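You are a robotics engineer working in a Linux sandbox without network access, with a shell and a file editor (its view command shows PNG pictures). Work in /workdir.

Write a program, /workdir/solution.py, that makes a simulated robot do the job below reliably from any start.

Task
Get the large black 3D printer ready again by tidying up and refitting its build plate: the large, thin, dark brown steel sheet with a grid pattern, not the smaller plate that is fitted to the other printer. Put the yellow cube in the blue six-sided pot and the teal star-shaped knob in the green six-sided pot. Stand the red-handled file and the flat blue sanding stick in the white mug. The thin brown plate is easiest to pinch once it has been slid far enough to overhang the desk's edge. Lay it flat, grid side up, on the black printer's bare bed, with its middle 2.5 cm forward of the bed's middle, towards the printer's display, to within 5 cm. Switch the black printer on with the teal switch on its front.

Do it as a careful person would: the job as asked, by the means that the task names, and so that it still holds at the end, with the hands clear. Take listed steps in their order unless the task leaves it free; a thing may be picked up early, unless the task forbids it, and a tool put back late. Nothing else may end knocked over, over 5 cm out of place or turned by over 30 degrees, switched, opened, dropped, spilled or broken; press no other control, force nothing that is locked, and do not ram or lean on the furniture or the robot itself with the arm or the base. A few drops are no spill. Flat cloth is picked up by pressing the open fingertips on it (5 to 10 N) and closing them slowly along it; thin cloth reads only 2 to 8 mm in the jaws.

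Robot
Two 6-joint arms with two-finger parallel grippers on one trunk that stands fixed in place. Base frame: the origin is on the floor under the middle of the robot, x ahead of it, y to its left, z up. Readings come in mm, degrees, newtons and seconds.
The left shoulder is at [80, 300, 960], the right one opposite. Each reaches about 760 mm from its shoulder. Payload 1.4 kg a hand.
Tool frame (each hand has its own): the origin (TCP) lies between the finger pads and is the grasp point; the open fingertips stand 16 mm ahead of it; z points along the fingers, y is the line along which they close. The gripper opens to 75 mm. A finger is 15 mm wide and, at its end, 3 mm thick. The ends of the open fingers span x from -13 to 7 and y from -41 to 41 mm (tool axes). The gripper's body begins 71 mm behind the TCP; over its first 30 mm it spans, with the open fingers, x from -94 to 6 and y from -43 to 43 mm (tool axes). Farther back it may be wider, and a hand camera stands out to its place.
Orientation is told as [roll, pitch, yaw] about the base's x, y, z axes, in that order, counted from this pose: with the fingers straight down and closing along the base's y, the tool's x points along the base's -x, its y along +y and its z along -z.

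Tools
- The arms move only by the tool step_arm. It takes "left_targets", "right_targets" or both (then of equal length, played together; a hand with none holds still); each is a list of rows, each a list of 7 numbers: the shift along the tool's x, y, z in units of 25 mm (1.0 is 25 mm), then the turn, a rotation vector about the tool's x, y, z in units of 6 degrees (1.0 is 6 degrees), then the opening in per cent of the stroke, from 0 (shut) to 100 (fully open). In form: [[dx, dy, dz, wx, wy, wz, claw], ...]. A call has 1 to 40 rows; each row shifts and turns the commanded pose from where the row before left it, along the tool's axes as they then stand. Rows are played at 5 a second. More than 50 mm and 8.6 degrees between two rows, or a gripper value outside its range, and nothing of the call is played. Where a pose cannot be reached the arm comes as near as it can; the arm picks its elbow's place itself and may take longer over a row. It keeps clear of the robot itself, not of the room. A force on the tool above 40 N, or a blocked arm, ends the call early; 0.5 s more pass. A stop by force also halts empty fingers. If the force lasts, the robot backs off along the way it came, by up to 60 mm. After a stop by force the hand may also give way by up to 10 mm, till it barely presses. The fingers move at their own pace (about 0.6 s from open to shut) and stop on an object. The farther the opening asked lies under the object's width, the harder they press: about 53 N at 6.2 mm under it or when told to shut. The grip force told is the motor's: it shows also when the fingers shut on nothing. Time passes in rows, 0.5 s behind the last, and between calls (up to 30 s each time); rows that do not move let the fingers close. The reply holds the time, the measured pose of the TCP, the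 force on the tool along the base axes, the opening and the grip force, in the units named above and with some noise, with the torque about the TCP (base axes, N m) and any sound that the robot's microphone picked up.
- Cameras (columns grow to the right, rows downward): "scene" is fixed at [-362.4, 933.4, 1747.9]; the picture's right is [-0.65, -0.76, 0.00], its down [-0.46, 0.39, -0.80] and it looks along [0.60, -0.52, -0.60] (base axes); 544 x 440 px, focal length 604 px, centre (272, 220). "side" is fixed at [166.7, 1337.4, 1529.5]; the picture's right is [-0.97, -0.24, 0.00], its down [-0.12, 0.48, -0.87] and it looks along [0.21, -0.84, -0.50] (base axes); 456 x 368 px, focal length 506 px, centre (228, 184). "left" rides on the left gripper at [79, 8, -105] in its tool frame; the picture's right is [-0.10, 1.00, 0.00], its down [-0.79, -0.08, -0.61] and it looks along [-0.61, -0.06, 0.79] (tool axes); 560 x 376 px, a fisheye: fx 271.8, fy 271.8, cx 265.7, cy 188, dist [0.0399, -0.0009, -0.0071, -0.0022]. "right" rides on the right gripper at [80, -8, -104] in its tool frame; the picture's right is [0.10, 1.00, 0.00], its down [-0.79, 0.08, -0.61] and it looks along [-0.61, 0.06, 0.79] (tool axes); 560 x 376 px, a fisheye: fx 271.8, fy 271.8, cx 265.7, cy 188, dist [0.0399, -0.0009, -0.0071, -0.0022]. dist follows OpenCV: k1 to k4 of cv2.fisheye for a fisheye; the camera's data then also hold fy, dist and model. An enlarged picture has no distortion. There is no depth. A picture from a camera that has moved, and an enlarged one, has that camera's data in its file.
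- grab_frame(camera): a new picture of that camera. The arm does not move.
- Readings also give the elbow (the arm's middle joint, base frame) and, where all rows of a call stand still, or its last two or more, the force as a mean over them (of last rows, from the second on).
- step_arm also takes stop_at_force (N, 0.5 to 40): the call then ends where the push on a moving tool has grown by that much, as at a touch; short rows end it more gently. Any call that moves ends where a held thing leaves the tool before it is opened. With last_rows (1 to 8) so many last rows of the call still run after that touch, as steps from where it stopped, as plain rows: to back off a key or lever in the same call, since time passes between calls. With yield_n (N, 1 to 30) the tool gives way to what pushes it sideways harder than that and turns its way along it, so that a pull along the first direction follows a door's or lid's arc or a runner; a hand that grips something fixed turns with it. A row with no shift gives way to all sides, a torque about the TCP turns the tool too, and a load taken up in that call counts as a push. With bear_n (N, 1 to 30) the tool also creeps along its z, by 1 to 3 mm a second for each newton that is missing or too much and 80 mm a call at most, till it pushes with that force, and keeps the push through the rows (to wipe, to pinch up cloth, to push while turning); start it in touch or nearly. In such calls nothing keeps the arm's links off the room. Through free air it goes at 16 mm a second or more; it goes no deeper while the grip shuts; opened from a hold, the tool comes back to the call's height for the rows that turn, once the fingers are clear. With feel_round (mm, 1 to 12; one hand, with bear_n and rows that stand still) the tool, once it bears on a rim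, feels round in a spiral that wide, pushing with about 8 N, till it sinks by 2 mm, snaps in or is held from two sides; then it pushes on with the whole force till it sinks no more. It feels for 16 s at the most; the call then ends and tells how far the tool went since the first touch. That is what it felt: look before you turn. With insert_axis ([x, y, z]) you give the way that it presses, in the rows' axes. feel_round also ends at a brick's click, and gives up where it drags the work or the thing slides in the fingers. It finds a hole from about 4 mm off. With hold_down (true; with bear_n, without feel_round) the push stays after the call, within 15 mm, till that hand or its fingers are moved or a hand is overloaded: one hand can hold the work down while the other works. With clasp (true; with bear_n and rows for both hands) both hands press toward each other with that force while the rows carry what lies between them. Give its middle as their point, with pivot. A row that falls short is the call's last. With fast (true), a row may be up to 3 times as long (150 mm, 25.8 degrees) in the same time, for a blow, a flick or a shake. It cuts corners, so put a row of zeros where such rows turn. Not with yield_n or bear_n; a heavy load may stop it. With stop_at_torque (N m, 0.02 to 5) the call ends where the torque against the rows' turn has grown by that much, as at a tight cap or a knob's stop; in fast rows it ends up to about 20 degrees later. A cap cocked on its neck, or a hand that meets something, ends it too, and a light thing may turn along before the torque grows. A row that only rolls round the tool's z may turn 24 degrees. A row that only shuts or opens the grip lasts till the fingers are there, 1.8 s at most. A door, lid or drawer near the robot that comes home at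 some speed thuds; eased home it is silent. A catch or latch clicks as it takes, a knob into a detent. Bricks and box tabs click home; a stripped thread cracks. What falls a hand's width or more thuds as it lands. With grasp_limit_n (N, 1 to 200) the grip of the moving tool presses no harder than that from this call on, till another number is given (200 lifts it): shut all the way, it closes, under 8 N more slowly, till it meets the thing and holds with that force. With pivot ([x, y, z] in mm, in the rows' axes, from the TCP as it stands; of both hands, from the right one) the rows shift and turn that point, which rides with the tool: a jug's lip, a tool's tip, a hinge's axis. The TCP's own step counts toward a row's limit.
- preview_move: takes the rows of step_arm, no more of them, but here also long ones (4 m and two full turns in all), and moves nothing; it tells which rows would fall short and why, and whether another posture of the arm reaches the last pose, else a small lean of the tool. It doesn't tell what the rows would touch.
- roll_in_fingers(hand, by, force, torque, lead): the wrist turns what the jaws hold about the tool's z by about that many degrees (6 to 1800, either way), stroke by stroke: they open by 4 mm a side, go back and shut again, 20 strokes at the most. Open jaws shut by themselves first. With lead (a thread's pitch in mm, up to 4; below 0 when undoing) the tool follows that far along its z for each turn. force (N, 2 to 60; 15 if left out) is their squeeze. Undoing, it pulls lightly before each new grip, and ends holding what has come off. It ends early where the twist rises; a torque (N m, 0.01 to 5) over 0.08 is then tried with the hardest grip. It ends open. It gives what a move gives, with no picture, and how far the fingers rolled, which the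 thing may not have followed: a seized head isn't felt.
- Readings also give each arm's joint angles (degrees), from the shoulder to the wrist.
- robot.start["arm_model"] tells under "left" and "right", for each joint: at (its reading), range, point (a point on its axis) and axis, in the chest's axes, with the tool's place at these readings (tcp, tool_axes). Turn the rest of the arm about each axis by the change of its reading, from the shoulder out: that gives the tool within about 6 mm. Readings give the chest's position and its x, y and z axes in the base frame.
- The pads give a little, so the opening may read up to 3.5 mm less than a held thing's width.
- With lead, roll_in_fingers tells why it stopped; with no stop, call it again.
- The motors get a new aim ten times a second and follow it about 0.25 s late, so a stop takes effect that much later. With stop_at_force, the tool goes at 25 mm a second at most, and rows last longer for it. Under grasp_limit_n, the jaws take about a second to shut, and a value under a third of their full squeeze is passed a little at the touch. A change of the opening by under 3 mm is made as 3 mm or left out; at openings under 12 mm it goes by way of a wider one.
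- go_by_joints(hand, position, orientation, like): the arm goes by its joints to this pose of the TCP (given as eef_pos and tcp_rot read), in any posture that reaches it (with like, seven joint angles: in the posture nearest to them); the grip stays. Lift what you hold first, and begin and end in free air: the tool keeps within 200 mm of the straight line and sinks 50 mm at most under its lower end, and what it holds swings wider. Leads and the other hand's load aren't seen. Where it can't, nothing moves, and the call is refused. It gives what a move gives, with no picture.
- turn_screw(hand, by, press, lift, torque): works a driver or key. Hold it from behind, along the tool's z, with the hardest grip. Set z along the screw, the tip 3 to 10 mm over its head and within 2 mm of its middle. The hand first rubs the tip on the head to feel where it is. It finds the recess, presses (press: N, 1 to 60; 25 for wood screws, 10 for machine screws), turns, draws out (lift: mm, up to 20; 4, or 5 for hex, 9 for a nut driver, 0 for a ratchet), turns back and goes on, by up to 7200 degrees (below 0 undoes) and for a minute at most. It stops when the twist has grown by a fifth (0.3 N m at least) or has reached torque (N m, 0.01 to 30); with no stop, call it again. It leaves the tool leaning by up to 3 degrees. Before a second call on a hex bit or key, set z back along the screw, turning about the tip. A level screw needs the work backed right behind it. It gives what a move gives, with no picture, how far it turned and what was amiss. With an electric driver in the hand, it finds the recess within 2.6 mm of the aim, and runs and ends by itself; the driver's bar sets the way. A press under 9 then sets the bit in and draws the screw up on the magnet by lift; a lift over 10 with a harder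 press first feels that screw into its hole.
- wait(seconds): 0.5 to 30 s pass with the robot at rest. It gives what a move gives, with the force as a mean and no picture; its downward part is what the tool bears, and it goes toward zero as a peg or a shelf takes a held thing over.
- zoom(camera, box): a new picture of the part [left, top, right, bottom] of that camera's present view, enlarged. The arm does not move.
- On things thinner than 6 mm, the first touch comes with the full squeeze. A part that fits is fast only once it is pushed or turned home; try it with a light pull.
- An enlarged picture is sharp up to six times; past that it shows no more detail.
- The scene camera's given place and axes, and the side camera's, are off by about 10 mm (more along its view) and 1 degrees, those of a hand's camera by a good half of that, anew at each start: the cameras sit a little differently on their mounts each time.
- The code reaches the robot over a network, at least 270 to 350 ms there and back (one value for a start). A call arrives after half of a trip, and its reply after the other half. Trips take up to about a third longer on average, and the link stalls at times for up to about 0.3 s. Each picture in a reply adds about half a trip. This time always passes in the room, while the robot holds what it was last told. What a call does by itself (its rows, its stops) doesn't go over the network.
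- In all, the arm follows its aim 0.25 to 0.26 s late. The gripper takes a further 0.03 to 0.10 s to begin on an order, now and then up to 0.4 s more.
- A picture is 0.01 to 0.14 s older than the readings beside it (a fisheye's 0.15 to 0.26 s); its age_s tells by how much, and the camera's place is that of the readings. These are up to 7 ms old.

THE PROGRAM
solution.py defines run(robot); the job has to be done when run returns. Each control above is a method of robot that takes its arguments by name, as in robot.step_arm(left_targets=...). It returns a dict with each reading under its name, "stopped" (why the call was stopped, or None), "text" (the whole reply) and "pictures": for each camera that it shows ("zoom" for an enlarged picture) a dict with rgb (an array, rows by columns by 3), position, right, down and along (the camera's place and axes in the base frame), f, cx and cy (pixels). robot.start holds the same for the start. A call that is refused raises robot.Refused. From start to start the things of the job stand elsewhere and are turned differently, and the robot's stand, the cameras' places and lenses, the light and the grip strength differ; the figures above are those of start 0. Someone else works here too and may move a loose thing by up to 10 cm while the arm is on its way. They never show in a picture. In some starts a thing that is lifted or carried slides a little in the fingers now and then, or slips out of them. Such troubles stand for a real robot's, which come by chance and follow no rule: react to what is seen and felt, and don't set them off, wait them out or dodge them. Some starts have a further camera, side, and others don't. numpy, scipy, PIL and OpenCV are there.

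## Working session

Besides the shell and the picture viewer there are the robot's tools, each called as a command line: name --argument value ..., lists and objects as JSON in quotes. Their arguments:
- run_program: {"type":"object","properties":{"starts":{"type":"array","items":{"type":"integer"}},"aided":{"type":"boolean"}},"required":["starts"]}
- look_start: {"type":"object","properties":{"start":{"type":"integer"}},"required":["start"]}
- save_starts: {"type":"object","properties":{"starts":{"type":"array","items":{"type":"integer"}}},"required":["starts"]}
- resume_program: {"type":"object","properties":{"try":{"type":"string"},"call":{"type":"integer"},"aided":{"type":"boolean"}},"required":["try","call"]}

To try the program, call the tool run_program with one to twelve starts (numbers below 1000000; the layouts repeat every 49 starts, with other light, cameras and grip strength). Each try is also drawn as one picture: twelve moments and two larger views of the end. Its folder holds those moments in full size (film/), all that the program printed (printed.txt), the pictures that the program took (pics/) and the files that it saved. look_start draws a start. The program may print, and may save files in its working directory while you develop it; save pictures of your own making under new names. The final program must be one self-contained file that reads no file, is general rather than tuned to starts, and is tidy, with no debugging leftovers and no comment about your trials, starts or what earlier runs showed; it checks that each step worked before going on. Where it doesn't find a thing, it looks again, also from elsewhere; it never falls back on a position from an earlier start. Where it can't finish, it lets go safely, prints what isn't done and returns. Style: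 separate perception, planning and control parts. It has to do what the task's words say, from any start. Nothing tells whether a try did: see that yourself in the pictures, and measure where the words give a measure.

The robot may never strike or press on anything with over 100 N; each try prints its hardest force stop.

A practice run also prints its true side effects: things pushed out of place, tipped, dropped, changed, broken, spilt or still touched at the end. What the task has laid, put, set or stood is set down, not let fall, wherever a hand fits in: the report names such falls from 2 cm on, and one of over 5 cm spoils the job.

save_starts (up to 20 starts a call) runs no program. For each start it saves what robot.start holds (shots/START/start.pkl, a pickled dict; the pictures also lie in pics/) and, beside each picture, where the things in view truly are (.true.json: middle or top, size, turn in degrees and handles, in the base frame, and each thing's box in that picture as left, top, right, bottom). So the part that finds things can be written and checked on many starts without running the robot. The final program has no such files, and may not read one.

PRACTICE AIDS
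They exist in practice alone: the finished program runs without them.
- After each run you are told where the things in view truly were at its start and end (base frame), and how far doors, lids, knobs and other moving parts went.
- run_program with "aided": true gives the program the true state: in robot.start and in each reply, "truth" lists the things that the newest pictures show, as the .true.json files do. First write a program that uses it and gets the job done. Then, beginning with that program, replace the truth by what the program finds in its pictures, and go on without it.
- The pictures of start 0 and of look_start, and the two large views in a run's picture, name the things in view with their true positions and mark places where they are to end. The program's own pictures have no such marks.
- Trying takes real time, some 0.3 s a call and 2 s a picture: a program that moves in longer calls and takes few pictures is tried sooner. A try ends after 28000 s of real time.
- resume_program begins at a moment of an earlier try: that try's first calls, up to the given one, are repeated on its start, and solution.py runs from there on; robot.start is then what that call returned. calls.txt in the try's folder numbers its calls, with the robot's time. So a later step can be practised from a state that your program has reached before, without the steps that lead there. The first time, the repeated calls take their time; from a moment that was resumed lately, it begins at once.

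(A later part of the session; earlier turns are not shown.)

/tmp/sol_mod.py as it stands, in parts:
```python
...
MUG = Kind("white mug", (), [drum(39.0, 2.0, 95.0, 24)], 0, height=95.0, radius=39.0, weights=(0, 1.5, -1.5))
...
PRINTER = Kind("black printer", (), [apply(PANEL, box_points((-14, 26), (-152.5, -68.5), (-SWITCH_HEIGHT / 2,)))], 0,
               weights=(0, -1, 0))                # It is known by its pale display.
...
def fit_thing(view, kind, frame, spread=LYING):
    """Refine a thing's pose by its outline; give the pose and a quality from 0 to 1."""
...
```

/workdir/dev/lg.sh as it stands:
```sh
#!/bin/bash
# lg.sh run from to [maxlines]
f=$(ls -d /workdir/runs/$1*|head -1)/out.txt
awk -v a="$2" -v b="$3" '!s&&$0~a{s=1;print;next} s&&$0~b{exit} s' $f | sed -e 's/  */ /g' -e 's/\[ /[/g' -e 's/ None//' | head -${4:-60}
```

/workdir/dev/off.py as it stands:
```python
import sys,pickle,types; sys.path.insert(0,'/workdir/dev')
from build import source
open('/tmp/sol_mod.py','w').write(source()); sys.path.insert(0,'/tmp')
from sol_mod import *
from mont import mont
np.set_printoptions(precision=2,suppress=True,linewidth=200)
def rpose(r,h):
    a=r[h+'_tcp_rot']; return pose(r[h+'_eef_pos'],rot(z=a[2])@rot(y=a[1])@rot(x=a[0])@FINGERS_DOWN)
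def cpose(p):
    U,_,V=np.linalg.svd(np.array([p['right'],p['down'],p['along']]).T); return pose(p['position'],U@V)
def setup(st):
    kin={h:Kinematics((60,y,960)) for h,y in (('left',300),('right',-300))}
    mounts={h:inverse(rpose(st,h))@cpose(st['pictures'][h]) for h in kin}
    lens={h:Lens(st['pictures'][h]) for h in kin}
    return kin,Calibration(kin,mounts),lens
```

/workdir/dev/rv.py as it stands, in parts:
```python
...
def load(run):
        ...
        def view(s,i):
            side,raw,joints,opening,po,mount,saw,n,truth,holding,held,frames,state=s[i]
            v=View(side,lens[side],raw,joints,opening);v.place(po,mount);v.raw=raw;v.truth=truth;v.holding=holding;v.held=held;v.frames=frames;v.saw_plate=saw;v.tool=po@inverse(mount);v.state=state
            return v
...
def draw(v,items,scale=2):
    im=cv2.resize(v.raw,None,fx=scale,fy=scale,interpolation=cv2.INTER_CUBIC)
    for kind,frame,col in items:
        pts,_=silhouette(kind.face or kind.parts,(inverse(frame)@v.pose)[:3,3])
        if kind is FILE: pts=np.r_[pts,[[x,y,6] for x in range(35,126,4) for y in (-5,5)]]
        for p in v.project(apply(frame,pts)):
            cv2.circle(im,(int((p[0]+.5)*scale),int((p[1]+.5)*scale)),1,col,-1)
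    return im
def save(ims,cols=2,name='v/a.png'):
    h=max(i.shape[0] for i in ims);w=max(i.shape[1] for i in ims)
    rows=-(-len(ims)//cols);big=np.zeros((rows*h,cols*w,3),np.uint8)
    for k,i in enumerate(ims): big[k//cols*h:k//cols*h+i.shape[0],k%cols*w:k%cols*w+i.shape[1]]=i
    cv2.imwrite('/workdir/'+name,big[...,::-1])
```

```bash
cd /workdir; dev/lg.sh 013_start6 "pick file" "stand_in_mug" 10; dev/lg.sh 013_start7 "stand_in_mug sanding" "hand_over" 24;  dev/lg.sh 013_start19 "stand_in_mug file" "locate file" 24; dev/lg.sh 013_start19 "switch_on" "let_go" 14
```

```text
 151.9 #85 pick file
 156.0 #86 tr l [487 219 816] F [1 0 0] w 36.0 q [-2 43 85 53 -7 -90]
 156.0 #87 look 32 plate True [552.7 135.5 -0.6]
 156.0 #87 find file 1.00 [488.4 206.4 741. ] -91
 160.3 #89 TRUTH printed plant pot-8 [494.0, 316.0, 769.0] -67.0 3 [739.0, 799.0]
 161.6 #90 st l [492 204 761] F [2 -1 5] w 36.0 err [3.8 -0.7 2.4] 0.8
 162.8 #91 TRUTH printed plant pot-9 [490.0, 318.0, 768.0] -69.0 0 [740.0, 796.0]
 162.8 #91 TRUTH hand file [490.0, 166.0, 747.0] -91.0 0 [741.0, 753.0]
 162.8 #91 grip (0,) l [494 204 763] F [4 0 5] w 12.9
 165.1 #92 st l [487 215 815] F [0 0 -2] w 12.9 | d [-4.7 2.6 -0.5] foot 791.0 el 0/0 tilt 1/2 err [-1.1 1.1 -3.1] 0.6
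 134.0 #73 stand_in_mug sanding stick
 134.0 #73 locate white mug
 137.7 #74 tr l [598 330 941] F [-5 -1 -2] w 13.2 | d [-2.3 3.8 -1.7] foot 841.0 el 44/44 tilt 44/44 q [5 55 34 68 -11 29]
 137.7 #75 look 19 plate True [500.6 253.6 -0.1]
 137.7 #75 find white mug 0.59 [729.2 432.6 740.1] -9
 137.7 #75 lean 216
 143.2 #76 TRUTH hand file [716.0, 426.0, 814.0] 49.0 123 [744.0, 885.0]
 143.2 #76 tr l [662 402 986] F [0 0 2] w 13.2 | d [-1.4 1.5 -0.7] foot 862.0 el 90/84 tilt 90/90 q [9 32 91 -15 3 2]
 145.4 #77 TRUTH hand file [722.0, 423.0, 814.0] 60.0 124 [744.0, 883.0]
 146.7 #78 st l [725 415 976] F [-3 -1 1] w 13.2 | d [-1.8 2.1 -0.4] foot 852.0 el 90/84 tilt 90/90 err [-0. 0. -0.6] 0.3
 148.5 #79 st l [724 415 952] F [0 0 1] w 13.2 | d [-1.4 1.2 -0.7] foot 828.0 el 90/84 tilt 90/90 err [-1.4 0. 2.7] 0.3
 150.3 #80 st l [725 416 926] F [0 0 2] w 13.2 | d [-1.3 1.4 -1. ] foot 802.0 el 90/84 tilt 90/90 err [-0.5 0.6 3.5] 0.1
 152.1 #81 st l [726 414 899] F [1 1 2] w 13.2 | d [-2.3 4.2 -1.1] foot 775.0 el 90/84 tilt 90/90 err [0.5 -1.4 3. ] 0.3
 153.9 #82 st l [727 417 879] F [0 0 2] w 13.2 | d [-1.4 1.2 -1. ] foot 755.0 el 89/84 tilt 91/91 err [1.7 1.7 9.1] 1.0
 155.1 #83 st l [727 417 879] F [1 0 2] w 13.2 | d [-1.7 0.8 -1.5] foot 755.0 el 89/87 tilt 91/91 err [0.1 0.4 0.5] 0.2
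 155.1 #84 look 20 plate False [500.6 253.6 -0.1]
 155.1 #84 hidden True
 156.7 #85 TRUTH hand file [721.0, 418.0, 815.0] 67.0 127 [747.0, 882.0]
 156.7 #85 TRUTH mug [741.0, 440.0, 789.0] 27.0 3 [739.0, 840.0]
 156.7 #85 grip (44.0,) l [727 418 879] F [0 0 0] w 44.4 | d [-0.6 -3.9 -8.4] foot 747.0 el 89/87 tilt 91/90
 158.9 #86 TRUTH hand file [718.0, 422.0, 814.0] 65.0 124 [744.0, 883.0]
 158.9 #86 TRUTH mug [738.0, 443.0, 787.0] 30.0 0 [740.0, 835.0]
 158.9 #86 TRUTH sanding stick [741.0, 422.0, 817.0] -167.0 90 [747.0, 887.0]
 158.9 #86 st l [670 406 915] F [6 0 -2] w 44.4 err [0.6 1.4 -3.6] 0.5
 99.8 #55 stand_in_mug file
 99.8 #55 locate white mug
 103.9 #56 tr l [528 539 946] F [1 1 1] w 13.0 | d [-11.8 -0.2 -0.8] foot 843.0 el 45/45 tilt 45/45 q [28 46 49 61 -6 14]
 103.9 #57 look 16 plate False [409.6 99.6 -0.4]
 103.9 #57 find white mug 0.42 [633.5 418.5 740.1] -3
 108.1 #58 tr l [580 344 984] F [0 1 2] w 13.0 | d [-11.2 1.6 -0.6] foot 859.0 el 77/81 tilt 90/90 q [-6 20 110 -15 35 0]
 110.4 #59 st l [640 374 976] F [-8 -1 -1] w 13.0 | d [-10.5 -0.6 -0. ] foot 852.0 el 77/81 tilt 90/90 err [-1.6 -0.8 1. ] 0.3
 112.3 #60 st l [636 378 950] F [1 -1 1] w 13.0 | d [-10.3 -0.5 0.3] foot 826.0 el 77/81 tilt 90/90 err [-0.7 -1.7 0.6] 0.3
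 114.2 #61 st l [634 384 923] F [1 -2 2] w 13.0 | d [-10.5 -1. -0.1] foot 800.0 el 77/78 tilt 90/90 err [-1.2 -1. 0.9] 0.5
 116.0 #62 st l [630 390 896] F [-1 -1 2] w 13.0 | d [-10.6 -0.6 -0.4] foot 772.0 el 77/78 tilt 89/90 err [-2.4 -1.2 0.1] 0.7
 117.9 #63 st l [628 396 870] F [0 -1 2] w 13.0 | d [-10.9 -1.2 0. ] foot 747.0 el 77/78 tilt 89/90 err [-1.8 -0.1 1.5] 0.6
 117.9 #64 look 17 plate False [409.6 99.6 -0.4]
 117.9 #64 hidden True
 119.8 #65 grip (44.0,) l [629 397 871] F [-1 -1 1] w 43.9 | d [-7.1 -8.5 -2.7] foot 746.0 el 77/72 tilt 90/87
 122.3 #66 TRUTH hand file [614.0, 409.0, 814.0] 60.0 124 [744.0, 883.0]
 122.3 #66 st l [580 368 916] F [5 1 -2] w 43.9 err [-0.8 0.7 -0.8] 0.4
 122.3 #66 locate white mug
 125.0 #67 tr l [530 395 966] F [-4 -1 -2] w 0.0 q [11 33 67 56 1 -2]
 125.0 #68 look 18 plate False [409.6 99.6 -0.4]
 127.8 #69 tr l [481 322 1046] F [1 1 -1] w 0.0 q [1 24 61 75 14 -30]
 127.8 #70 look 19 plate False [409.6 99.6 -0.4]
 131.2 #71 tr l [486 463 1022] F [-3 -1 -1] w 0.0 q [24 33 53 76 -16 37]
 131.2 #72 look 20 plate True [409.6 99.5 -0.3]
 134.2 #73 tr l [362 321 988] F [7 1 3] w 0.0 q [4 9 93 73 1 -2]
 343.6 #193 switch_on
 345.9 #194 tr r [294 -386 930] F [2 -3 1] w 0.0 q [-20 -18 131 41 -1 2]
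 345.9 #195 look 72 plate False [409.9 99.4 -0.3]
 345.9 #195 find black printer 1.00 [339.7 -357.7 744.5] 0
 345.9 #195 travel 1.8618944630940744
 348.6 #196 tr r [312 -339 833] F [-1 -1 2] w 0.0 q [-9 0 139 22 3 -9]
 348.6 #197 look 73 plate True [409.8 101.4 -0.2]
 354.3 #200 st r [333 -342 810] F [-3 0 0] w 0.0 err [0.8 -0.1 0.2] 0.2
 357.0 #201 st r [334 -371 812] F [-2 1 0] w 0.0 err [1.6 -0.1 1.3] 0.3
 359.4 #202 st r [315 -359 834] F [4 -1 0] w 0.0 err [0.1 1.1 0.7] 0.5
 361.5 #203 tr r [295 -383 920] F [1 0 -3] w 0.0 q [-19 -18 134 39 -2 2]
 361.5 #204 look 74 plate True [408.2 99.5 -0.4]
 361.5 #204 find black printer 0.99 [350.3 -358.6 744.4] -1
 361.5 #204 travel 1.1275604837587374
```

```bash
cd /workdir; cat > /tmp/a.py <<'EOF'
import sys; sys.path.insert(0,'/workdir/dev')
from rv import *
ims=[]
L=load('013_start19')
for i in (16,18,19):
    v=L.view(i); f,q=fit_thing(v,MUG,v.frames['white mug']);print(i,q,f[:3,3]);ims.append(draw(v,[(MUG,f,(0,255,0))],1))
for i in (72,73,74):
    v=L.view(i); ims.append(draw(v,[(PRINTER,v.frames['black printer'],(0,255,0))],1))
save(ims,3)
for i in (0,72,73,74): print(L[i][12][20:40], L[i][11]['black printer'][:3,3] if i else '')
v=load('013_start6').view(32);print({k:f[:3,3] for k,f in v.frames.items()})
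EOF
python3 /tmp/a.py; grep -n "black printer" runs/013_start19/out.txt | head -3
```

```text
16 0.42346938775510207 [633.52 418.48 740.07]
18 0.2439283441206063 [633.74 419.9  740.1 ]
19 0.17307216292848474 [636.31 419.02 740.09]
[0.   0.   0.   0.   0.   0.   0.   0.   0.   0.   0.   0.   0.08 0.06 0.2  0.   0.   0.   0.   0.  ] 
[0.   0.   0.   0.   0.   0.   0.   0.   0.   0.   0.   0.   0.08 0.06 0.2  0.   0.   0.   0.   0.  ] [ 342.05 -360.21  754.38]
[-0.11 -0.1  -0.21 -0.85  0.68  0.8  -1.18  0.02  0.12 -0.06  0.03  0.15  0.08  0.06  0.2   0.3  -1.68 -0.2   0.09 -0.04] [ 339.7  -357.66  744.48]
[-0.15 -0.4  -0.65  0.01  1.03  0.67 -2.71 -0.6  -1.08  0.07 -0.02  0.17  0.07  0.06  0.23  1.52 -0.54 -4.25 -0.06 -0.14] [ 339.7  -357.66  744.48]
{'black printer': array([ 490.64, -204.82,  737.27]), 'yellow cube': array([608.08, 215.88, 741.02]), 'teal knob': array([608.12, 144.88, 741.  ]), 'file': array([490.77, 210.74, 741.  ]), 'sanding stick': array([544.64, 169.91, 740.99]), 'blue pot': array([497.09, 311.34, 739.96]), 'green pot': array([553.75, 465.34, 739.83]), 'white mug': array([713.42, 439.66, 740.01])}
6:   5.7 #4      find black printer 0.99 [ 342.1 -360.2  754.4] -0
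284: 345.9 #195      find black printer 1.00 [ 339.7 -357.7  744.5] 0
293: 361.5 #204      find black printer 0.99 [ 350.3 -358.6  744.4] -1
```

View /workdir/v/a.png

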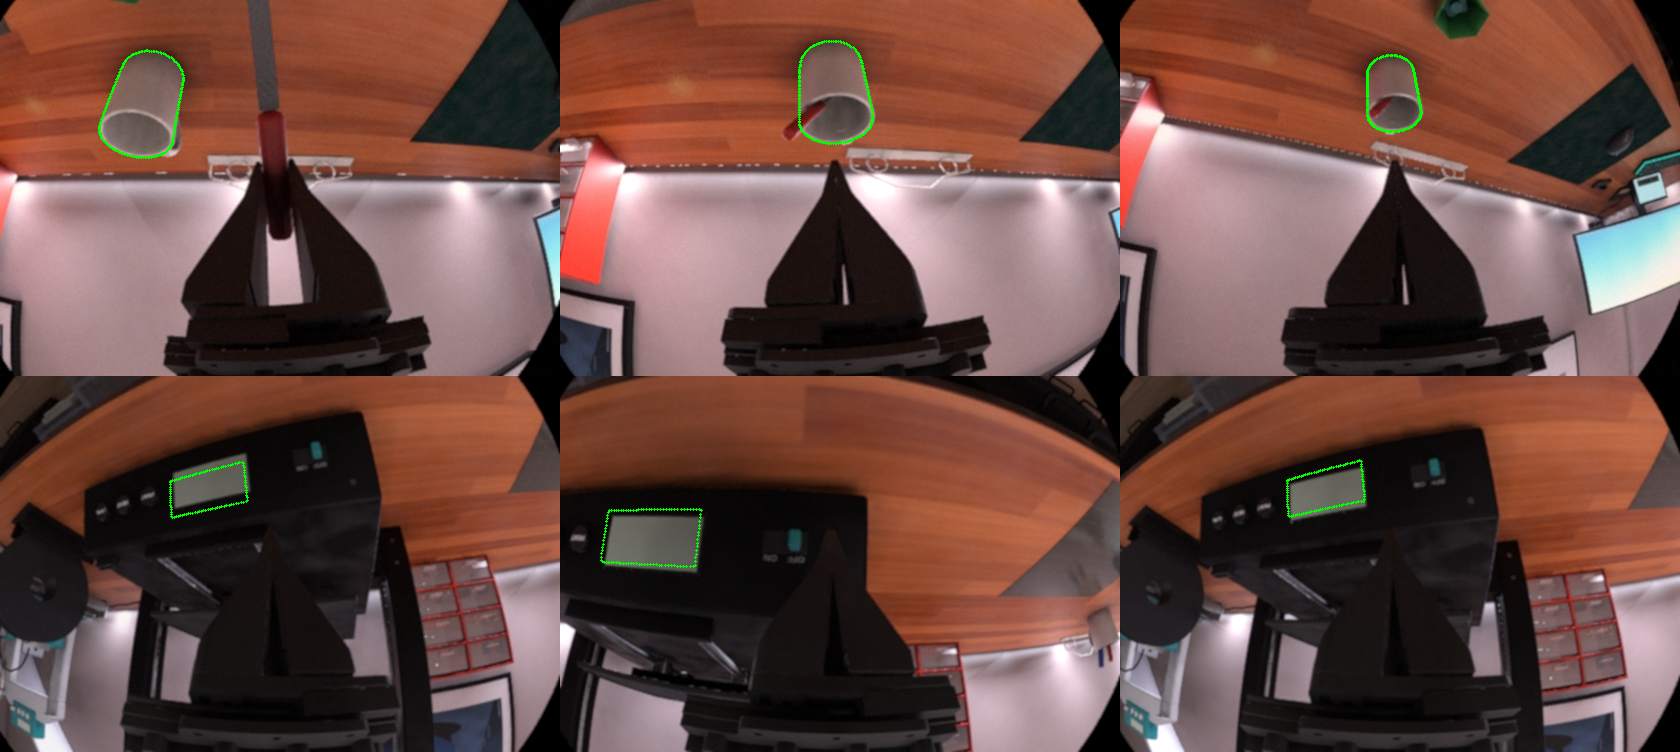

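```bash
cd /workdir; ls; wc -l src/*.py dev/*.py; ls runs | tail -20
```

```text
dev
pics
runs
shots
solution.py
src
start0
v
   173 src/00_geometry.py
   132 src/10_shapes.py
   262 src/20_camera.py
   271 src/30_things.py
   139 src/40_planning.py
   210 src/45_plans.py
    99 src/50_control.py
   430 src/60_job.py
     7 dev/build.py
    34 dev/cam.py
    22 dev/col.py
    46 dev/col2.py
    88 dev/dbg.py
    29 dev/e1.py
    39 dev/e2.py
    35 dev/e3.py
    72 dev/e4.py
    77 dev/e5.py
    72 dev/e6.py
     7 dev/ed.py
    28 dev/fing.py
    49 dev/fit1.py
    40 dev/fit2.py
    21 dev/fr.py
    20 dev/kin.py
    17 dev/lib0.py
    14 dev/mont.py
    37 dev/mountstat.py
    15 dev/off.py
    20 dev/pr.py
    28 dev/rv.py
    21 dev/sm.py
    19 dev/t1.py
     8 dev/t2.py
    49 dev/t3.py
    15 dev/t4.py
    47 dev/t5.py
    20 dev/tab.py
  2712 total
009_start12
009_start17
009_start19
009_start30
009_start34
009_start44
009_start48
010_start0
010_start12
011_start0
012_start1
012_start2
012_start3
012_start4
013_start10
013_start12
013_start19
013_start5
013_start6
013_start7
```

```bash
cd /workdir; cat src/00_geometry.py src/10_shapes.py
```

```text
"""Tidy a 3D printer's build plate, lay it on the printer's bed and switch the printer on.

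Units are millimetres and degrees; poses are 4 x 4 matrices in the robot's base frame.
Parts: geometry and known shapes, perception, planning, control, and the job itself.
"""
import itertools
import math
from dataclasses import dataclass

import cv2
import numpy as np
from scipy.ndimage import binary_fill_holes, map_coordinates


class Trouble(Exception):
    """A step did not go as planned."""


# ======================================================================================
# Geometry
# ======================================================================================

UP = np.array([0.0, 0.0, 1.0])
FINGERS_DOWN = np.diag([-1.0, 1.0, -1.0])


def rot(x=0.0, y=0.0, z=0.0):
    """Rotation matrix of a rotation vector."""
    return cv2.Rodrigues(np.radians([x, y, z], dtype=float))[0]


def rotvec(matrix):
    return np.degrees(cv2.Rodrigues(np.ascontiguousarray(matrix[:3, :3]))[0].ravel())


def pose(position=(0.0, 0.0, 0.0), rotation=None):
    result = np.eye(4)
    result[:3, 3] = position
    if rotation is not None:
        result[:3, :3] = rotation
    return result


def inverse(frame):
    back = frame[:3, :3].T
    return pose(-back @ frame[:3, 3], back)


def apply(frame, points):
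    return np.asarray(points, float) @ frame[:3, :3].T + frame[:3, 3]


def shifted(frame, by):
    return pose(frame[:3, 3] + by, frame[:3, :3])


def nudge(six):
    """Small pose from three shifts and a rotation vector."""
    return pose(six[:3], rot(*six[3:]))


def difference(start, end):
    """The six numbers that nudge start onto end, in start's axes."""
    step = inverse(start) @ end
    return np.r_[step[:3, 3], rotvec(step)]


def gap(start, end):
    """Distance between two poses, with a degree counted as five millimetres."""
    step = difference(start, end)
    return max(np.linalg.norm(step[:3]), 5 * np.linalg.norm(step[3:]))


def apart(first, second):
    """Level distance between two poses."""
    return float(np.linalg.norm(first[:2, 3] - second[:2, 3]))


def between(start, end, part):
    turn = rotvec(start[:3, :3].T @ end[:3, :3])
    return pose(start[:3, 3] + part * (end[:3, 3] - start[:3, 3]), start[:3, :3] @ rot(*(part * turn)))


def hand_axes(yaw, pitch=0.0, lean=0.0):
    """Fingers pitched away from the camera's side and leant along the closing line."""
    return rot(z=yaw) @ rot(x=lean) @ rot(y=-pitch) @ FINGERS_DOWN


def heading(vector):
    return math.degrees(math.atan2(vector[1], vector[0]))


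def wrap(angle, period=360.0):
    return (angle + period / 2) % period - period / 2


def box_points(xs, ys, zs):
    return np.array(list(itertools.product(xs, ys, zs)), float)


def ring(radius, height, sides):
    angles = np.arange(sides) * 2 * np.pi / sides
    return np.c_[radius * np.cos(angles), radius * np.sin(angles), np.full(sides, float(height))]


class Kinematics:
    """One arm. Joints: azimuth, shoulder, elbow, wrist pitch, wrist bend and roll."""

    SHOULDER_OUT, UPPER_ARM, FOREARM, ELBOW_KINK = 20.0, 264.0, 252.3, 13.7
    WRIST_LINK, HAND_LENGTH, TCP_OFFSET = 74.0, 166.2, 44.2
    LOW = np.array([-140.0, -88.0, 24.0, -88.0, -88.0, -118.0])
    HIGH = np.array([140.0, 118.0, 175.0, 88.0, 88.0, 118.0])

    def __init__(self, root):
        self.root = np.asarray(root, float)

    def chain(self, joints):
        """Tool pose; elbow, wrist and hand joints; the axis of the wrist's bend."""
        azimuth, shoulder, elbow, pitch, bend, roll = np.radians(joints)
        out = np.array([math.cos(azimuth), math.sin(azimuth), 0.0])
        across = np.array([-out[1], out[0], 0.0])

        def along(angle):
            return math.sin(angle) * out + math.cos(angle) * UP

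        link = shoulder + elbow + pitch
        at_elbow = self.root + self.SHOULDER_OUT * out + self.UPPER_ARM * along(shoulder)
        at_wrist = at_elbow + self.FOREARM * along(shoulder + elbow - math.radians(self.ELBOW_KINK))
        at_hand = at_wrist + self.WRIST_LINK * along(link)
        z = math.cos(bend) * along(link) + math.sin(bend) * across
        x0 = along(link + math.pi / 2)
        y0 = math.cos(bend) * across - math.sin(bend) * along(link)
        x = math.cos(roll) * x0 + math.sin(roll) * y0
        y = math.cos(roll) * y0 - math.sin(roll) * x0
        tool = pose(at_hand + self.HAND_LENGTH * z + self.TCP_OFFSET * x, np.array([x, y, z]).T)
        return tool, (at_elbow, at_wrist, at_hand), x0

    def forward(self, joints):
        return self.chain(joints)[0]

    def solve(self, tool):
        """Joints for a tool pose; the arm is stretched towards one that is too far away."""
        x, y, z = tool[:3, :3].T
        hand = tool[:3, 3] - self.TCP_OFFSET * x - self.HAND_LENGTH * z - self.root
        azimuth = math.atan2(hand[1], hand[0])
        cos, sin = math.cos(azimuth), math.sin(azimuth)
        bend = math.asin(max(-1.0, min(1.0, z[1] * cos - z[0] * sin)))
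        link = math.atan2(z[0] * cos + z[1] * sin, z[2]) % (2 * math.pi)
        out = math.hypot(hand[0], hand[1]) - self.SHOULDER_OUT - self.WRIST_LINK * math.sin(link)
        up = hand[2] - self.WRIST_LINK * math.cos(link)
        span, a, b = math.hypot(out, up), self.UPPER_ARM, self.FOREARM
        fold = math.acos(max(-1.0, min(1.0, (span * span - a * a - b * b) / (2 * a * b))))
        shoulder = math.atan2(out, up) - math.atan2(b * math.sin(fold), a + b * math.cos(fold))
        elbow = fold + math.radians(self.ELBOW_KINK)
        x0 = np.array([cos * math.cos(link), sin * math.cos(link), -math.sin(link)])
        roll = math.atan2(-(y @ x0), x @ x0)
        return np.degrees([azimuth, shoulder, elbow, link - shoulder - elbow, bend, roll])

    def margin(self, joints):
        """Degrees left to the joints' ends; the elbow's end is taken short of the stretched arm."""
        return min((joints - self.LOW).min(), (self.HIGH - joints).min())

    def gravity_torques(self, joints):
        """Rough torque of the arm's own weight on the three pitch joints, in N m."""
        azimuth = math.radians(joints[0])
        out = np.array([math.cos(azimuth), math.sin(azimuth), 0.0])
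        tool, (elbow, wrist, hand), _ = self.chain(joints)
        e, w, h, t = ((p - self.root) @ out - self.SHOULDER_OUT for p in (elbow, wrist, hand, tool[:3, 3]))
        masses = np.array([1.3, 1.0, 0.85, 0.7])
        places = np.array([e / 2, (e + w) / 2, h, (h + t) / 2])
        return 9.8e-3 * np.array([masses @ places, masses[1:] @ (places[1:] - e), masses[2:] @ (places[2:] - w)])


# ======================================================================================
# Known shapes
# ======================================================================================

DESK = 740.0              # The world's frame is put where the desk top is seen, at this height.
PLATE_TOP = DESK + 1.0
SHEET_DEPTH, SHEET_WIDTH = 250.0, 300.0
TAB_DEPTH, TAB_WIDTH, TAB_HEIGHT = 25.0, 80.0, 12.0
TAB_X = -(SHEET_DEPTH + TAB_DEPTH) / 2   # The plate's origin is under the middle of its sheet.
FULL_OPENING, TIP = 75.0, 16.0

FINGER_Z = np.array([-53.0, -41.0, -30.0, -25.0, -20.0, -15.0, -10.0, -5.0, 0.0, 5.0, 10.0, 13.0])
FINGER_THICKNESS = np.array([23.7, 19.0, 14.4, 12.5, 10.3, 8.2, 6.6, 5.7, 4.8, 3.8, 2.8, 2.4])
FINGER_FACE = 6.3


def gripper_parts(opening):
    """Convex pieces of the gripper that its own camera sees, in the tool's frame."""
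    half = opening / 2
    slices = ((16.0, -4.0, 2.0), (10.0, -15.0, 2.8), (-10.0, -27.0, 6.6), (-30.0, -39.0, 14.4),
              (-53.0, -55.0, 23.7), (-72.0, -70.0, 21.0))
    parts = [box_points((-94.0, 8.0), (-46.0, 46.0), (-100.0, -64.0))]
    for side in (-1, 1):
        rims = [box_points((back, FINGER_FACE), (side * half, side * (half + thick)), (z,)) for z, back, thick in slices]
        parts += [np.r_[a, b] for a, b in zip(rims, rims[1:])]
    return parts


def finger_outline(opening):
    """Points on the fingers' outer edges and tips, and the direction in which each edge runs."""
    z = np.linspace(-50.0, 12.0, 32)
    thick = np.interp(z, FINGER_Z, FINGER_THICKNESS)
    points, runs = [], []
    for side in (-1, 1):
        points.append(np.c_[np.full(32, FINGER_FACE), side * (opening / 2 + thick), z])
        runs.append(-side * np.c_[np.zeros(32), side * np.gradient(thick, z), np.ones(32)])
        points.append(np.tile([6.0, side * (opening / 2 + 0.7), 15.3], (4, 1)))
        runs.append(np.tile([0.0, 1.0, 0.0], (4, 1)))
    return np.concatenate(points), np.concatenate(runs)


def plate_outline():
    """Points round the sheet, bar the tab, and the direction in which each edge runs."""
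    x, y = SHEET_DEPTH / 2, SHEET_WIDTH / 2
    corners = np.array([[-x, -y, 0.7], [-x, y, 0.7], [x, y, 0.7], [x, -y, 0.7]])
    points, runs = [], []
    for start, end in zip(corners, np.roll(corners, -1, axis=0)):
        points.append(start + np.linspace(0.03, 0.97, 40)[:, None] * (end - start))
        runs.append(np.tile((end - start) / np.linalg.norm(end - start), (40, 1)))
    points, runs = np.concatenate(points), np.concatenate(runs)
    free = (points[:, 0] > 1 - x) | (np.abs(points[:, 1]) > TAB_WIDTH / 2 + 15)
    return points[free], runs[free]


def drum(radius, low, high, sides=16):
    return np.r_[ring(radius, low, sides), ring(radius, high, sides)]


def knob_parts():
    """Five lobes and the hub."""
    angles = np.radians(np.arange(-36, 37, 9))
    rim = (17.5 + 3 * np.cos(5 * angles))[:, None] * np.c_[np.cos(angles), np.sin(angles)]
    lobe = np.array([(x, y, z) for x, y in (*rim, (0, 0)) for z in (0, 12)])
    return [lobe @ rot(z=turn) for turn in range(0, 360, 72)] + [drum(7.5, 12, 24)]


def file_handle():
    """An oval bar with blunted ends."""
    stations = ((-34.0, 0.69), (-31.8, 1.0), (31.8, 1.0), (34.0, 0.69))
    return np.array([(x, 6.7 * size * y, 6 + 6 * size * z) for x, size in stations for y, z, _ in ring(1, 0, 12)])


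@dataclass(frozen=True, eq=False)
class Kind:
    """What a thing looks like. Its frame lies in its foot; a rod runs along x."""

    name: str
    colour: tuple           # First and last hue and least saturation; empty for a pale thing.
    parts: list             # Convex pieces that have this colour.
    period: float           # The turn after which it looks the same; 0 if its heading is of no concern.
    height: float = 0.0
    radius: float = 0.0     # Round the span below, which together make its footprint.
    span: tuple = (0.0, 0.0)
    width: float = 0.0      # Between the jaws.
    face: tuple = ()        # Pieces whose outline is fitted, if not all the parts.
    weights: tuple = ()     # A mix of red, green and blue that rises at that outline, if its tint doesn't do.

    @property
    def middle(self):
        return np.concatenate(self.parts).mean(axis=0)

    @property
    def is_rod(self):
        return self.period == 180

    @property
    def balls(self):
        """Balls that enclose it, as rows of x, y, z and radius."""
        radius = self.radius if self.is_rod else self.height / 2 + 3
        return np.array([[x, 0.0, self.height / 2, radius] for x in np.unique(np.linspace(*self.span, 6))])


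POT_PARTS, FLOOR = [np.r_[ring(27.0, 0.0, 6), ring(36.0, 56.0, 6)]], 4.5
CUBE = Kind("yellow cube", (31, 60, 0.5), [box_points((-12.5, 12.5), (-12.5, 12.5), (0, 25))], 90,
            height=25.0, radius=16.0, width=25.0,
            face=(box_points((-12.3, 12.3), (-12.3, 12.3), (25,)),), weights=(0, -1, 0))
KNOB = Kind("teal knob", (160, 203, 0.36), knob_parts(), 72, height=24.0, radius=20.0, width=15.0, weights=(1, -1, 0))
STICK = Kind("sanding stick", (212, 245, 0.38), [box_points((-70, 70), (-9, 9), (0.5, 6.7))], 180,
             height=7.0, radius=9.0, span=(-70.0, 70.0), width=18.0)
FILE = Kind("file", (345, 6, 0.5), [file_handle()], 180,
            height=12.0, radius=7.0, span=(-35.0, 125.0), width=14.0, weights=(-1, 2, -1))
BLUE_POT = Kind("blue pot", (212, 335, 0.22), POT_PARTS, 60, height=56.0, radius=36.0)
GREEN_POT = Kind("green pot", (33, 158, 0.2), POT_PARTS, 60, height=56.0, radius=36.0)
MUG = Kind("white mug", (), [drum(39.0, 2.0, 95.0, 24)], 0, height=95.0, radius=39.0, weights=(0, 1.5, -1.5))
MUG_HANDLE_REACH, MUG_HANDLE_TOP = 78.0, 85.0
LEANING = pose((-29.0, 0.0, FLOOR), rot(y=-57))   # In the mug's frame, with x up along a rod that rests on the rim.
HOLDERS = {CUBE: BLUE_POT, KNOB: GREEN_POT, FILE: MUG, STICK: MUG}

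# The printer's frame lies on the desk under its switch when that is off; x runs towards its back.
PANEL = pose((0.0, 0.0, 54.0), rot(y=-64.5))      # At the switch, with z out of the panel and x up along it.
SWITCH_TRAVEL, SWITCH_WIDTH, SWITCH_HEIGHT = 14.0, 8.0, 12.0
PRINTER = Kind("black printer", (), [apply(PANEL, box_points((-14, 26), (-152.5, -68.5), (-SWITCH_HEIGHT / 2,)))], 0,
               weights=(0, -1, 0))                # It is known by its pale display.
DESK_EDGE, PRINTER_SIDE, UPRIGHTS_FRONT = -100.0, 48.0, 237.0
BED_FRONT, BED_Y, BED_HEIGHT, SHEET_GOAL_X = 160.0, -132.0, 145.0, 260.0
PRINTER_PANEL = ((-7, 40), (-312, PRINTER_SIDE), (0, 90))
PRINTER_BED = ((BED_FRONT, 415), (-287, 23), (0, BED_HEIGHT))
PRINTER_BOXES = (((30, 425), (-312, PRINTER_SIDE), (0, 98)), ((70, 425), (-225, -40), (0, 115)),
                 ((UPRIGHTS_FRONT, 285), (67, 116), (0, 600)), ((UPRIGHTS_FRONT, 285), (-380, -331), (0, 600)),
                 ((195, 285), (-400, 135), (425, 600)), ((165, 240), (-305, -220), (395, 500)),
                 ((-40, 180), (-620, -420), (0, 220)), ((400, 600), (130, 365), (0, 240)),
                 ((520, 700), (-800, 1500), (0, 900)))    # Base, rails, frame and head; the spool, drawers and wall.
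```

```bash
cd /workdir; cat src/20_camera.py
```

```text
# ======================================================================================
# Perception: pictures and self-calibration
# ======================================================================================


def jacobian(function, at, step=0.01):
    here = function(at)
    return here, np.array([(function(at + change) - here) / step for change in step * np.eye(len(at))]).T


def robust_fit(residuals, start, prior, scale, rounds=3):
    """Least squares that discounts outliers, drawn to zero by the prior's information."""
    values = np.array(start, float)
    for _ in range(rounds):
        errors, slopes = jacobian(residuals, values)
        weights = 1 / (scale ** 2 + errors ** 2)
        information = slopes.T @ (weights[:, None] * slopes)
        values -= np.linalg.solve(information + prior, slopes.T @ (weights * errors) + prior @ values)
    return values, information


class Lens:
    """A hand camera's fisheye; pixel centres have whole coordinates."""

    def __init__(self, picture):
        self.focal, self.bend = picture["f"], np.array(picture["dist"])
        self.centre = np.array([picture["cx"], picture["cy"]]) - 0.5
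        self.shape = picture["rgb"].shape[:2]
        offsets = np.dstack(np.meshgrid(np.arange(self.shape[1]), np.arange(self.shape[0]))) - self.centre
        radius = np.linalg.norm(offsets, axis=-1) + 1e-9
        angles = np.linspace(0.0, 1.4, 500)
        angle = np.interp(radius, self.radius(angles), angles)
        self.rays = np.dstack([offsets * (np.sin(angle) / radius)[..., None], np.cos(angle)])
        self.lit = angle < 1.03

    def radius(self, angle):
        capped = np.minimum(angle, 1.4) ** 2
        return self.focal * angle * np.polyval([*self.bend[::-1], 1.0], capped)

    def project(self, points):
        aside = np.hypot(points[..., 0], points[..., 1]) + 1e-9
        scale = self.radius(np.arctan2(aside, points[..., 2])) / aside
        return points[..., :2] * scale[..., None] + self.centre

    def paint(self, parts):
        """Mask of convex parts that are given in the camera's frame."""
        mask = np.zeros(self.shape, np.uint8)
        for part in parts:
            middles = (part[:, None] + part[None, ::max(1, len(part) // 8)]).reshape(-1, 3) / 2
            hull = cv2.convexHull(np.round(16 * self.project(np.r_[part, middles])).astype(np.int32))
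            cv2.fillConvexPoly(mask, hull, 1, shift=4)
        return mask > 0


def grown(mask, pixels):
    disc = cv2.getStructuringElement(cv2.MORPH_ELLIPSE, (2 * pixels + 1, 2 * pixels + 1))
    return cv2.dilate(mask.astype(np.uint8), disc) > 0


def sample(image, pixels, outside=0.0):
    return map_coordinates(image, [pixels[..., 1], pixels[..., 0]], order=1, cval=outside, output=np.float32)


class View:
    """A hand camera's picture, with its estimated pose and the pixels that the gripper leaves free."""

    def __init__(self, side, lens, rgb, joints, opening):
        self.side, self.lens, self.joints, self.opening = side, lens, joints, opening
        self.rgb = cv2.GaussianBlur(rgb.astype(np.float32), (0, 0), 0.7)
        self.warmth = self.rgb[..., 0] - self.rgb[..., 2]
        self.hue, self.saturation, self.value = cv2.split(cv2.cvtColor(self.rgb, cv2.COLOR_RGB2HSV))
        self.wood = self.coloured(4, 26, 0.33) & (self.warmth > 28)
        self.light = float(np.median(self.value[self.wood])) if self.wood.sum() > 500 else 130.0
        self.wood_warmth = float(np.median(self.warmth[self.wood])) if self.wood.any() else 80.0
        self.pale = (self.saturation < 0.36) & (self.value > 0.45 * self.light) & ~self.wood
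        self.pose = self.mount = self.free = None
        self.saw_plate = False

    def place(self, camera, mount):
        self.pose, self.mount = camera, mount
        gripper = self.lens.paint([apply(inverse(mount), part) for part in gripper_parts(self.opening)])
        self.free = self.lens.lit & ~grown(gripper, 3)

    def hide(self, parts):
        self.free = self.free & ~grown(self.paint(parts), 4)

    def coloured(self, first_hue, last_hue, saturation, value=18):
        return (((self.hue - first_hue) % 360 <= (last_hue - first_hue) % 360)
                & (self.saturation > saturation) & (self.value > value))

    def project(self, points):
        return self.lens.project(apply(inverse(self.pose), points))

    def paint(self, parts):
        back = inverse(self.pose)
        return self.lens.paint([apply(back, part) for part in parts])

    def shows(self, points):
        """The share of the points that lie in the free part of the picture."""
        return float(np.mean(sample(self.free, self.project(points))))

    def hit(self, rays, height):
        """Where rays, given in the camera's frame, meet a level plane."""
        rays = rays @ self.pose[:3, :3].T
        reach = (height - self.pose[2, 3]) / np.minimum(rays[..., 2], -0.01)
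        return self.pose[:3, 3] + rays * reach[..., None]


@dataclass
class Fit:
    """Result of fitting an outline: six numbers, their information, and which points showed and fitted."""

    change: np.ndarray
    information: np.ndarray
    shown: np.ndarray
    good: np.ndarray

    @property
    def share(self):
        return self.good.sum() / max(1, self.shown.sum())


def fit_outline(lens, image, free, outline, camera_at, spread, reaches, least_rise=18.0):
    """Lay an outline on the image's rises; camera_at turns the fit's numbers into the camera's pose."""
    points, runs = outline
    prior, change = np.linalg.inv(spread), np.zeros(6)

    def pixels(six, of):
        return lens.project(apply(inverse(camera_at(six)), of))

    for reach in reaches:
        places = pixels(change, points)
        along = pixels(change, points + 0.5 * runs) - places
        outward = np.c_[along[:, 1], -along[:, 0]] / (np.linalg.norm(along, axis=1)[:, None] + 1e-9)
        steps = np.arange(-reach - 1.5, reach + 1.6, 0.5)
        line = places[:, None] + steps[None, :, None] * outward[:, None]
        values = np.where(sample(free, line) > 0.99, sample(image, line), np.nan)
        rise = np.nan_to_num(values[:, 4:] - values[:, :-4])
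        top = np.argmax(rise[:, 1:-1], axis=1) + 1
        before, peak, after = (rise[np.arange(len(top)), top + k] for k in (-1, 0, 1))
        offsets = steps[top + 2] + 0.25 * np.clip((before - after) / (before - 2 * peak + after - 1e-6), -2, 2)
        edges = places + offsets[:, None] * outward
        found, shown = (peak > least_rise) & (before > 0) & (after > 0), sample(free, places) > 0.99
        if found.sum() < 12:
            return Fit(change, np.zeros((6, 6)), shown, np.zeros_like(found))

        def misses(six):
            return np.sum((pixels(six, points) - edges) * outward, axis=1)

        change, information = robust_fit(lambda six: misses(six)[found], change, prior, max(0.5, reach / 7))
    return Fit(change, information, shown, found & shown & (np.abs(misses(change)) < 0.9))


def sides_found(outline, fit):
    return int(np.sum(np.unique(outline[1][fit.good], axis=0, return_counts=True)[1] >= 8))


class Calibration:
    """Kalman filter for both arms' errors and the plate's pose, fed by the plate's and fingers' outlines.

    An arm's numbers: joint offsets (6), camera mount (6), sag (3), shift (3) and tilt (2) of its root.
    """

    ARM_MEAN = np.r_[np.zeros(12), 0.08, 0.06, 0.2, np.zeros(5)]
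    ARM_SPREAD = np.r_[0.7, 1.2, 1.2, 2.8, 1.8, 2.8, [5.0] * 3, [0.7] * 3, 0.05, 0.08, 0.3, 6.0, 6.0, 12.0, 0.6, 0.6]
    VIEW_NOISE = np.diag(np.r_[[1.0] * 3, [0.18] * 3] ** 2)
    SLOTS = {"left": slice(0, 20), "right": slice(20, 40)}
    PLATE = slice(40, 43)

    def __init__(self, kinematics, mounts):
        self.kinematics, self.mounts = kinematics, mounts
        self.state = np.r_[self.ARM_MEAN, self.ARM_MEAN, np.zeros(3)]
        self.spread = np.diag(np.r_[self.ARM_SPREAD, self.ARM_SPREAD, np.ones(3)] ** 2)

    def _root(self, side, errors):
        root = self.kinematics[side].root
        return pose(root + errors[15:18], rot(*errors[18:20])) @ pose(-root)

    def _offsets(self, side, errors, joints):
        return errors[:6] + np.r_[0.0, errors[12:15] * self.kinematics[side].gravity_torques(joints), 0.0, 0.0]

    def tool(self, side, joints, state=None):
        """True pose of the tool at these joint readings."""
        errors = (self.state if state is None else state)[self.SLOTS[side]]
        return self._root(side, errors) @ self.kinematics[side].forward(joints + self._offsets(side, errors, joints))

    def joints(self, side, tool):
        """Joint readings for a true pose, and the room left to the arm's limits there."""
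        errors, arm = self.state[self.SLOTS[side]], self.kinematics[side]
        true = arm.solve(inverse(self._root(side, errors)) @ tool)
        joints = true - self._offsets(side, errors, true)
        return joints, min(arm.margin(joints), arm.margin(true) + 4)

    def mount(self, side, state=None):
        return self.mounts[side] @ nudge((self.state if state is None else state)[self.SLOTS[side]][6:12])

    def camera(self, side, joints, state=None):
        return self.tool(side, joints, state) @ self.mount(side, state)

    def plate(self, state=None):
        x, y, yaw = (self.state if state is None else state)[self.PLATE]
        return pose((x, y, DESK), rot(z=yaw))

    def put_plate(self, frame, shift=25.0, turn=6.0):
        """Forget what was known of the plate, and take it to lie about here."""
        self.state[self.PLATE] = *frame[:2, 3], heading(frame[:2, 0])
        self.spread[self.PLATE, :] = self.spread[:, self.PLATE] = 0.0
        self.spread[self.PLATE, self.PLATE] = np.diag([shift ** 2, shift ** 2, turn ** 2])

    def expect(self, predict, noise):
        """A pose that depends on the state, and the covariance of a nudge on it."""
        frame = predict(self.state)
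        _, slopes = jacobian(lambda state: difference(frame, predict(state)), self.state)
        return frame, slopes @ self.spread @ slopes.T + noise

    def learn(self, predict, noise, measured, information):
        state, noise = self.state, noise + np.linalg.inv(information + 1e-7 * np.eye(6))
        for _ in range(2):
            miss, slopes = jacobian(lambda trial: difference(measured, predict(trial)), state)
            gain = self.spread @ slopes.T @ np.linalg.inv(slopes @ self.spread @ slopes.T + noise)
            state = self.state + gain @ (slopes @ (state - self.state) - miss)
        keep = np.eye(len(state)) - gain @ slopes
        self.state, self.spread = state, keep @ self.spread @ keep.T + gain @ noise @ gain.T

    def use_fingers(self, views):
        """Find the camera's place on the hand from views of the open fingers against the desk."""
        side, lens, noise = views[0].side, views[0].lens, np.diag(np.r_[[0.5] * 3, [0.1] * 3] ** 2)
        warmest = np.max([view.warmth for view in views], axis=0)

        def predict(state):
            return self.mount(side, state)

        mount, spread = self.expect(predict, noise)
        fit = fit_outline(lens, warmest, lens.lit, finger_outline(views[0].opening),
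                          lambda six: mount @ nudge(six), spread, (26, 14, 8, 4, 2))
        if fit.share > 0.55:
            self.learn(predict, noise, mount @ nudge(fit.change), fit.information)
        return fit.share > 0.55

    def use_plate(self, view):
        """Refine everything by the plate's outline, if the view shows it where it should be."""
        def predict(state):
            return inverse(self.plate(state)) @ self.camera(view.side, view.joints, state)

        camera, spread = self.expect(predict, self.VIEW_NOISE)
        doubt = math.sqrt(np.trace(spread[:3, :3]) + 16 * np.trace(spread[3:, 3:]))
        reaches = [reach for reach in (26, 15, 8) if reach < 2.2 * doubt] + [5, 3, 2]
        outline = plate_outline()
        fit = fit_outline(view.lens, view.warmth, view.free, outline, lambda six: camera @ nudge(six), spread, reaches,
                          least_rise=min(18.0, 0.25 * view.wood_warmth))
        view.saw_plate = (fit.good.sum() >= 30 and fit.share > 0.5 and sides_found(outline, fit) >= 2 + (doubt > 45)
                          and fit.change @ np.linalg.solve(spread, fit.change) < 45)
        if view.saw_plate:
            fitted = camera @ nudge(fit.change)
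            self.learn(predict, self.VIEW_NOISE, fitted, fit.information)
            view.place(self.plate() @ fitted, self.mount(view.side))
        return view.saw_plate

    def place(self, view):
        view.place(self.camera(view.side, view.joints), self.mount(view.side))
```

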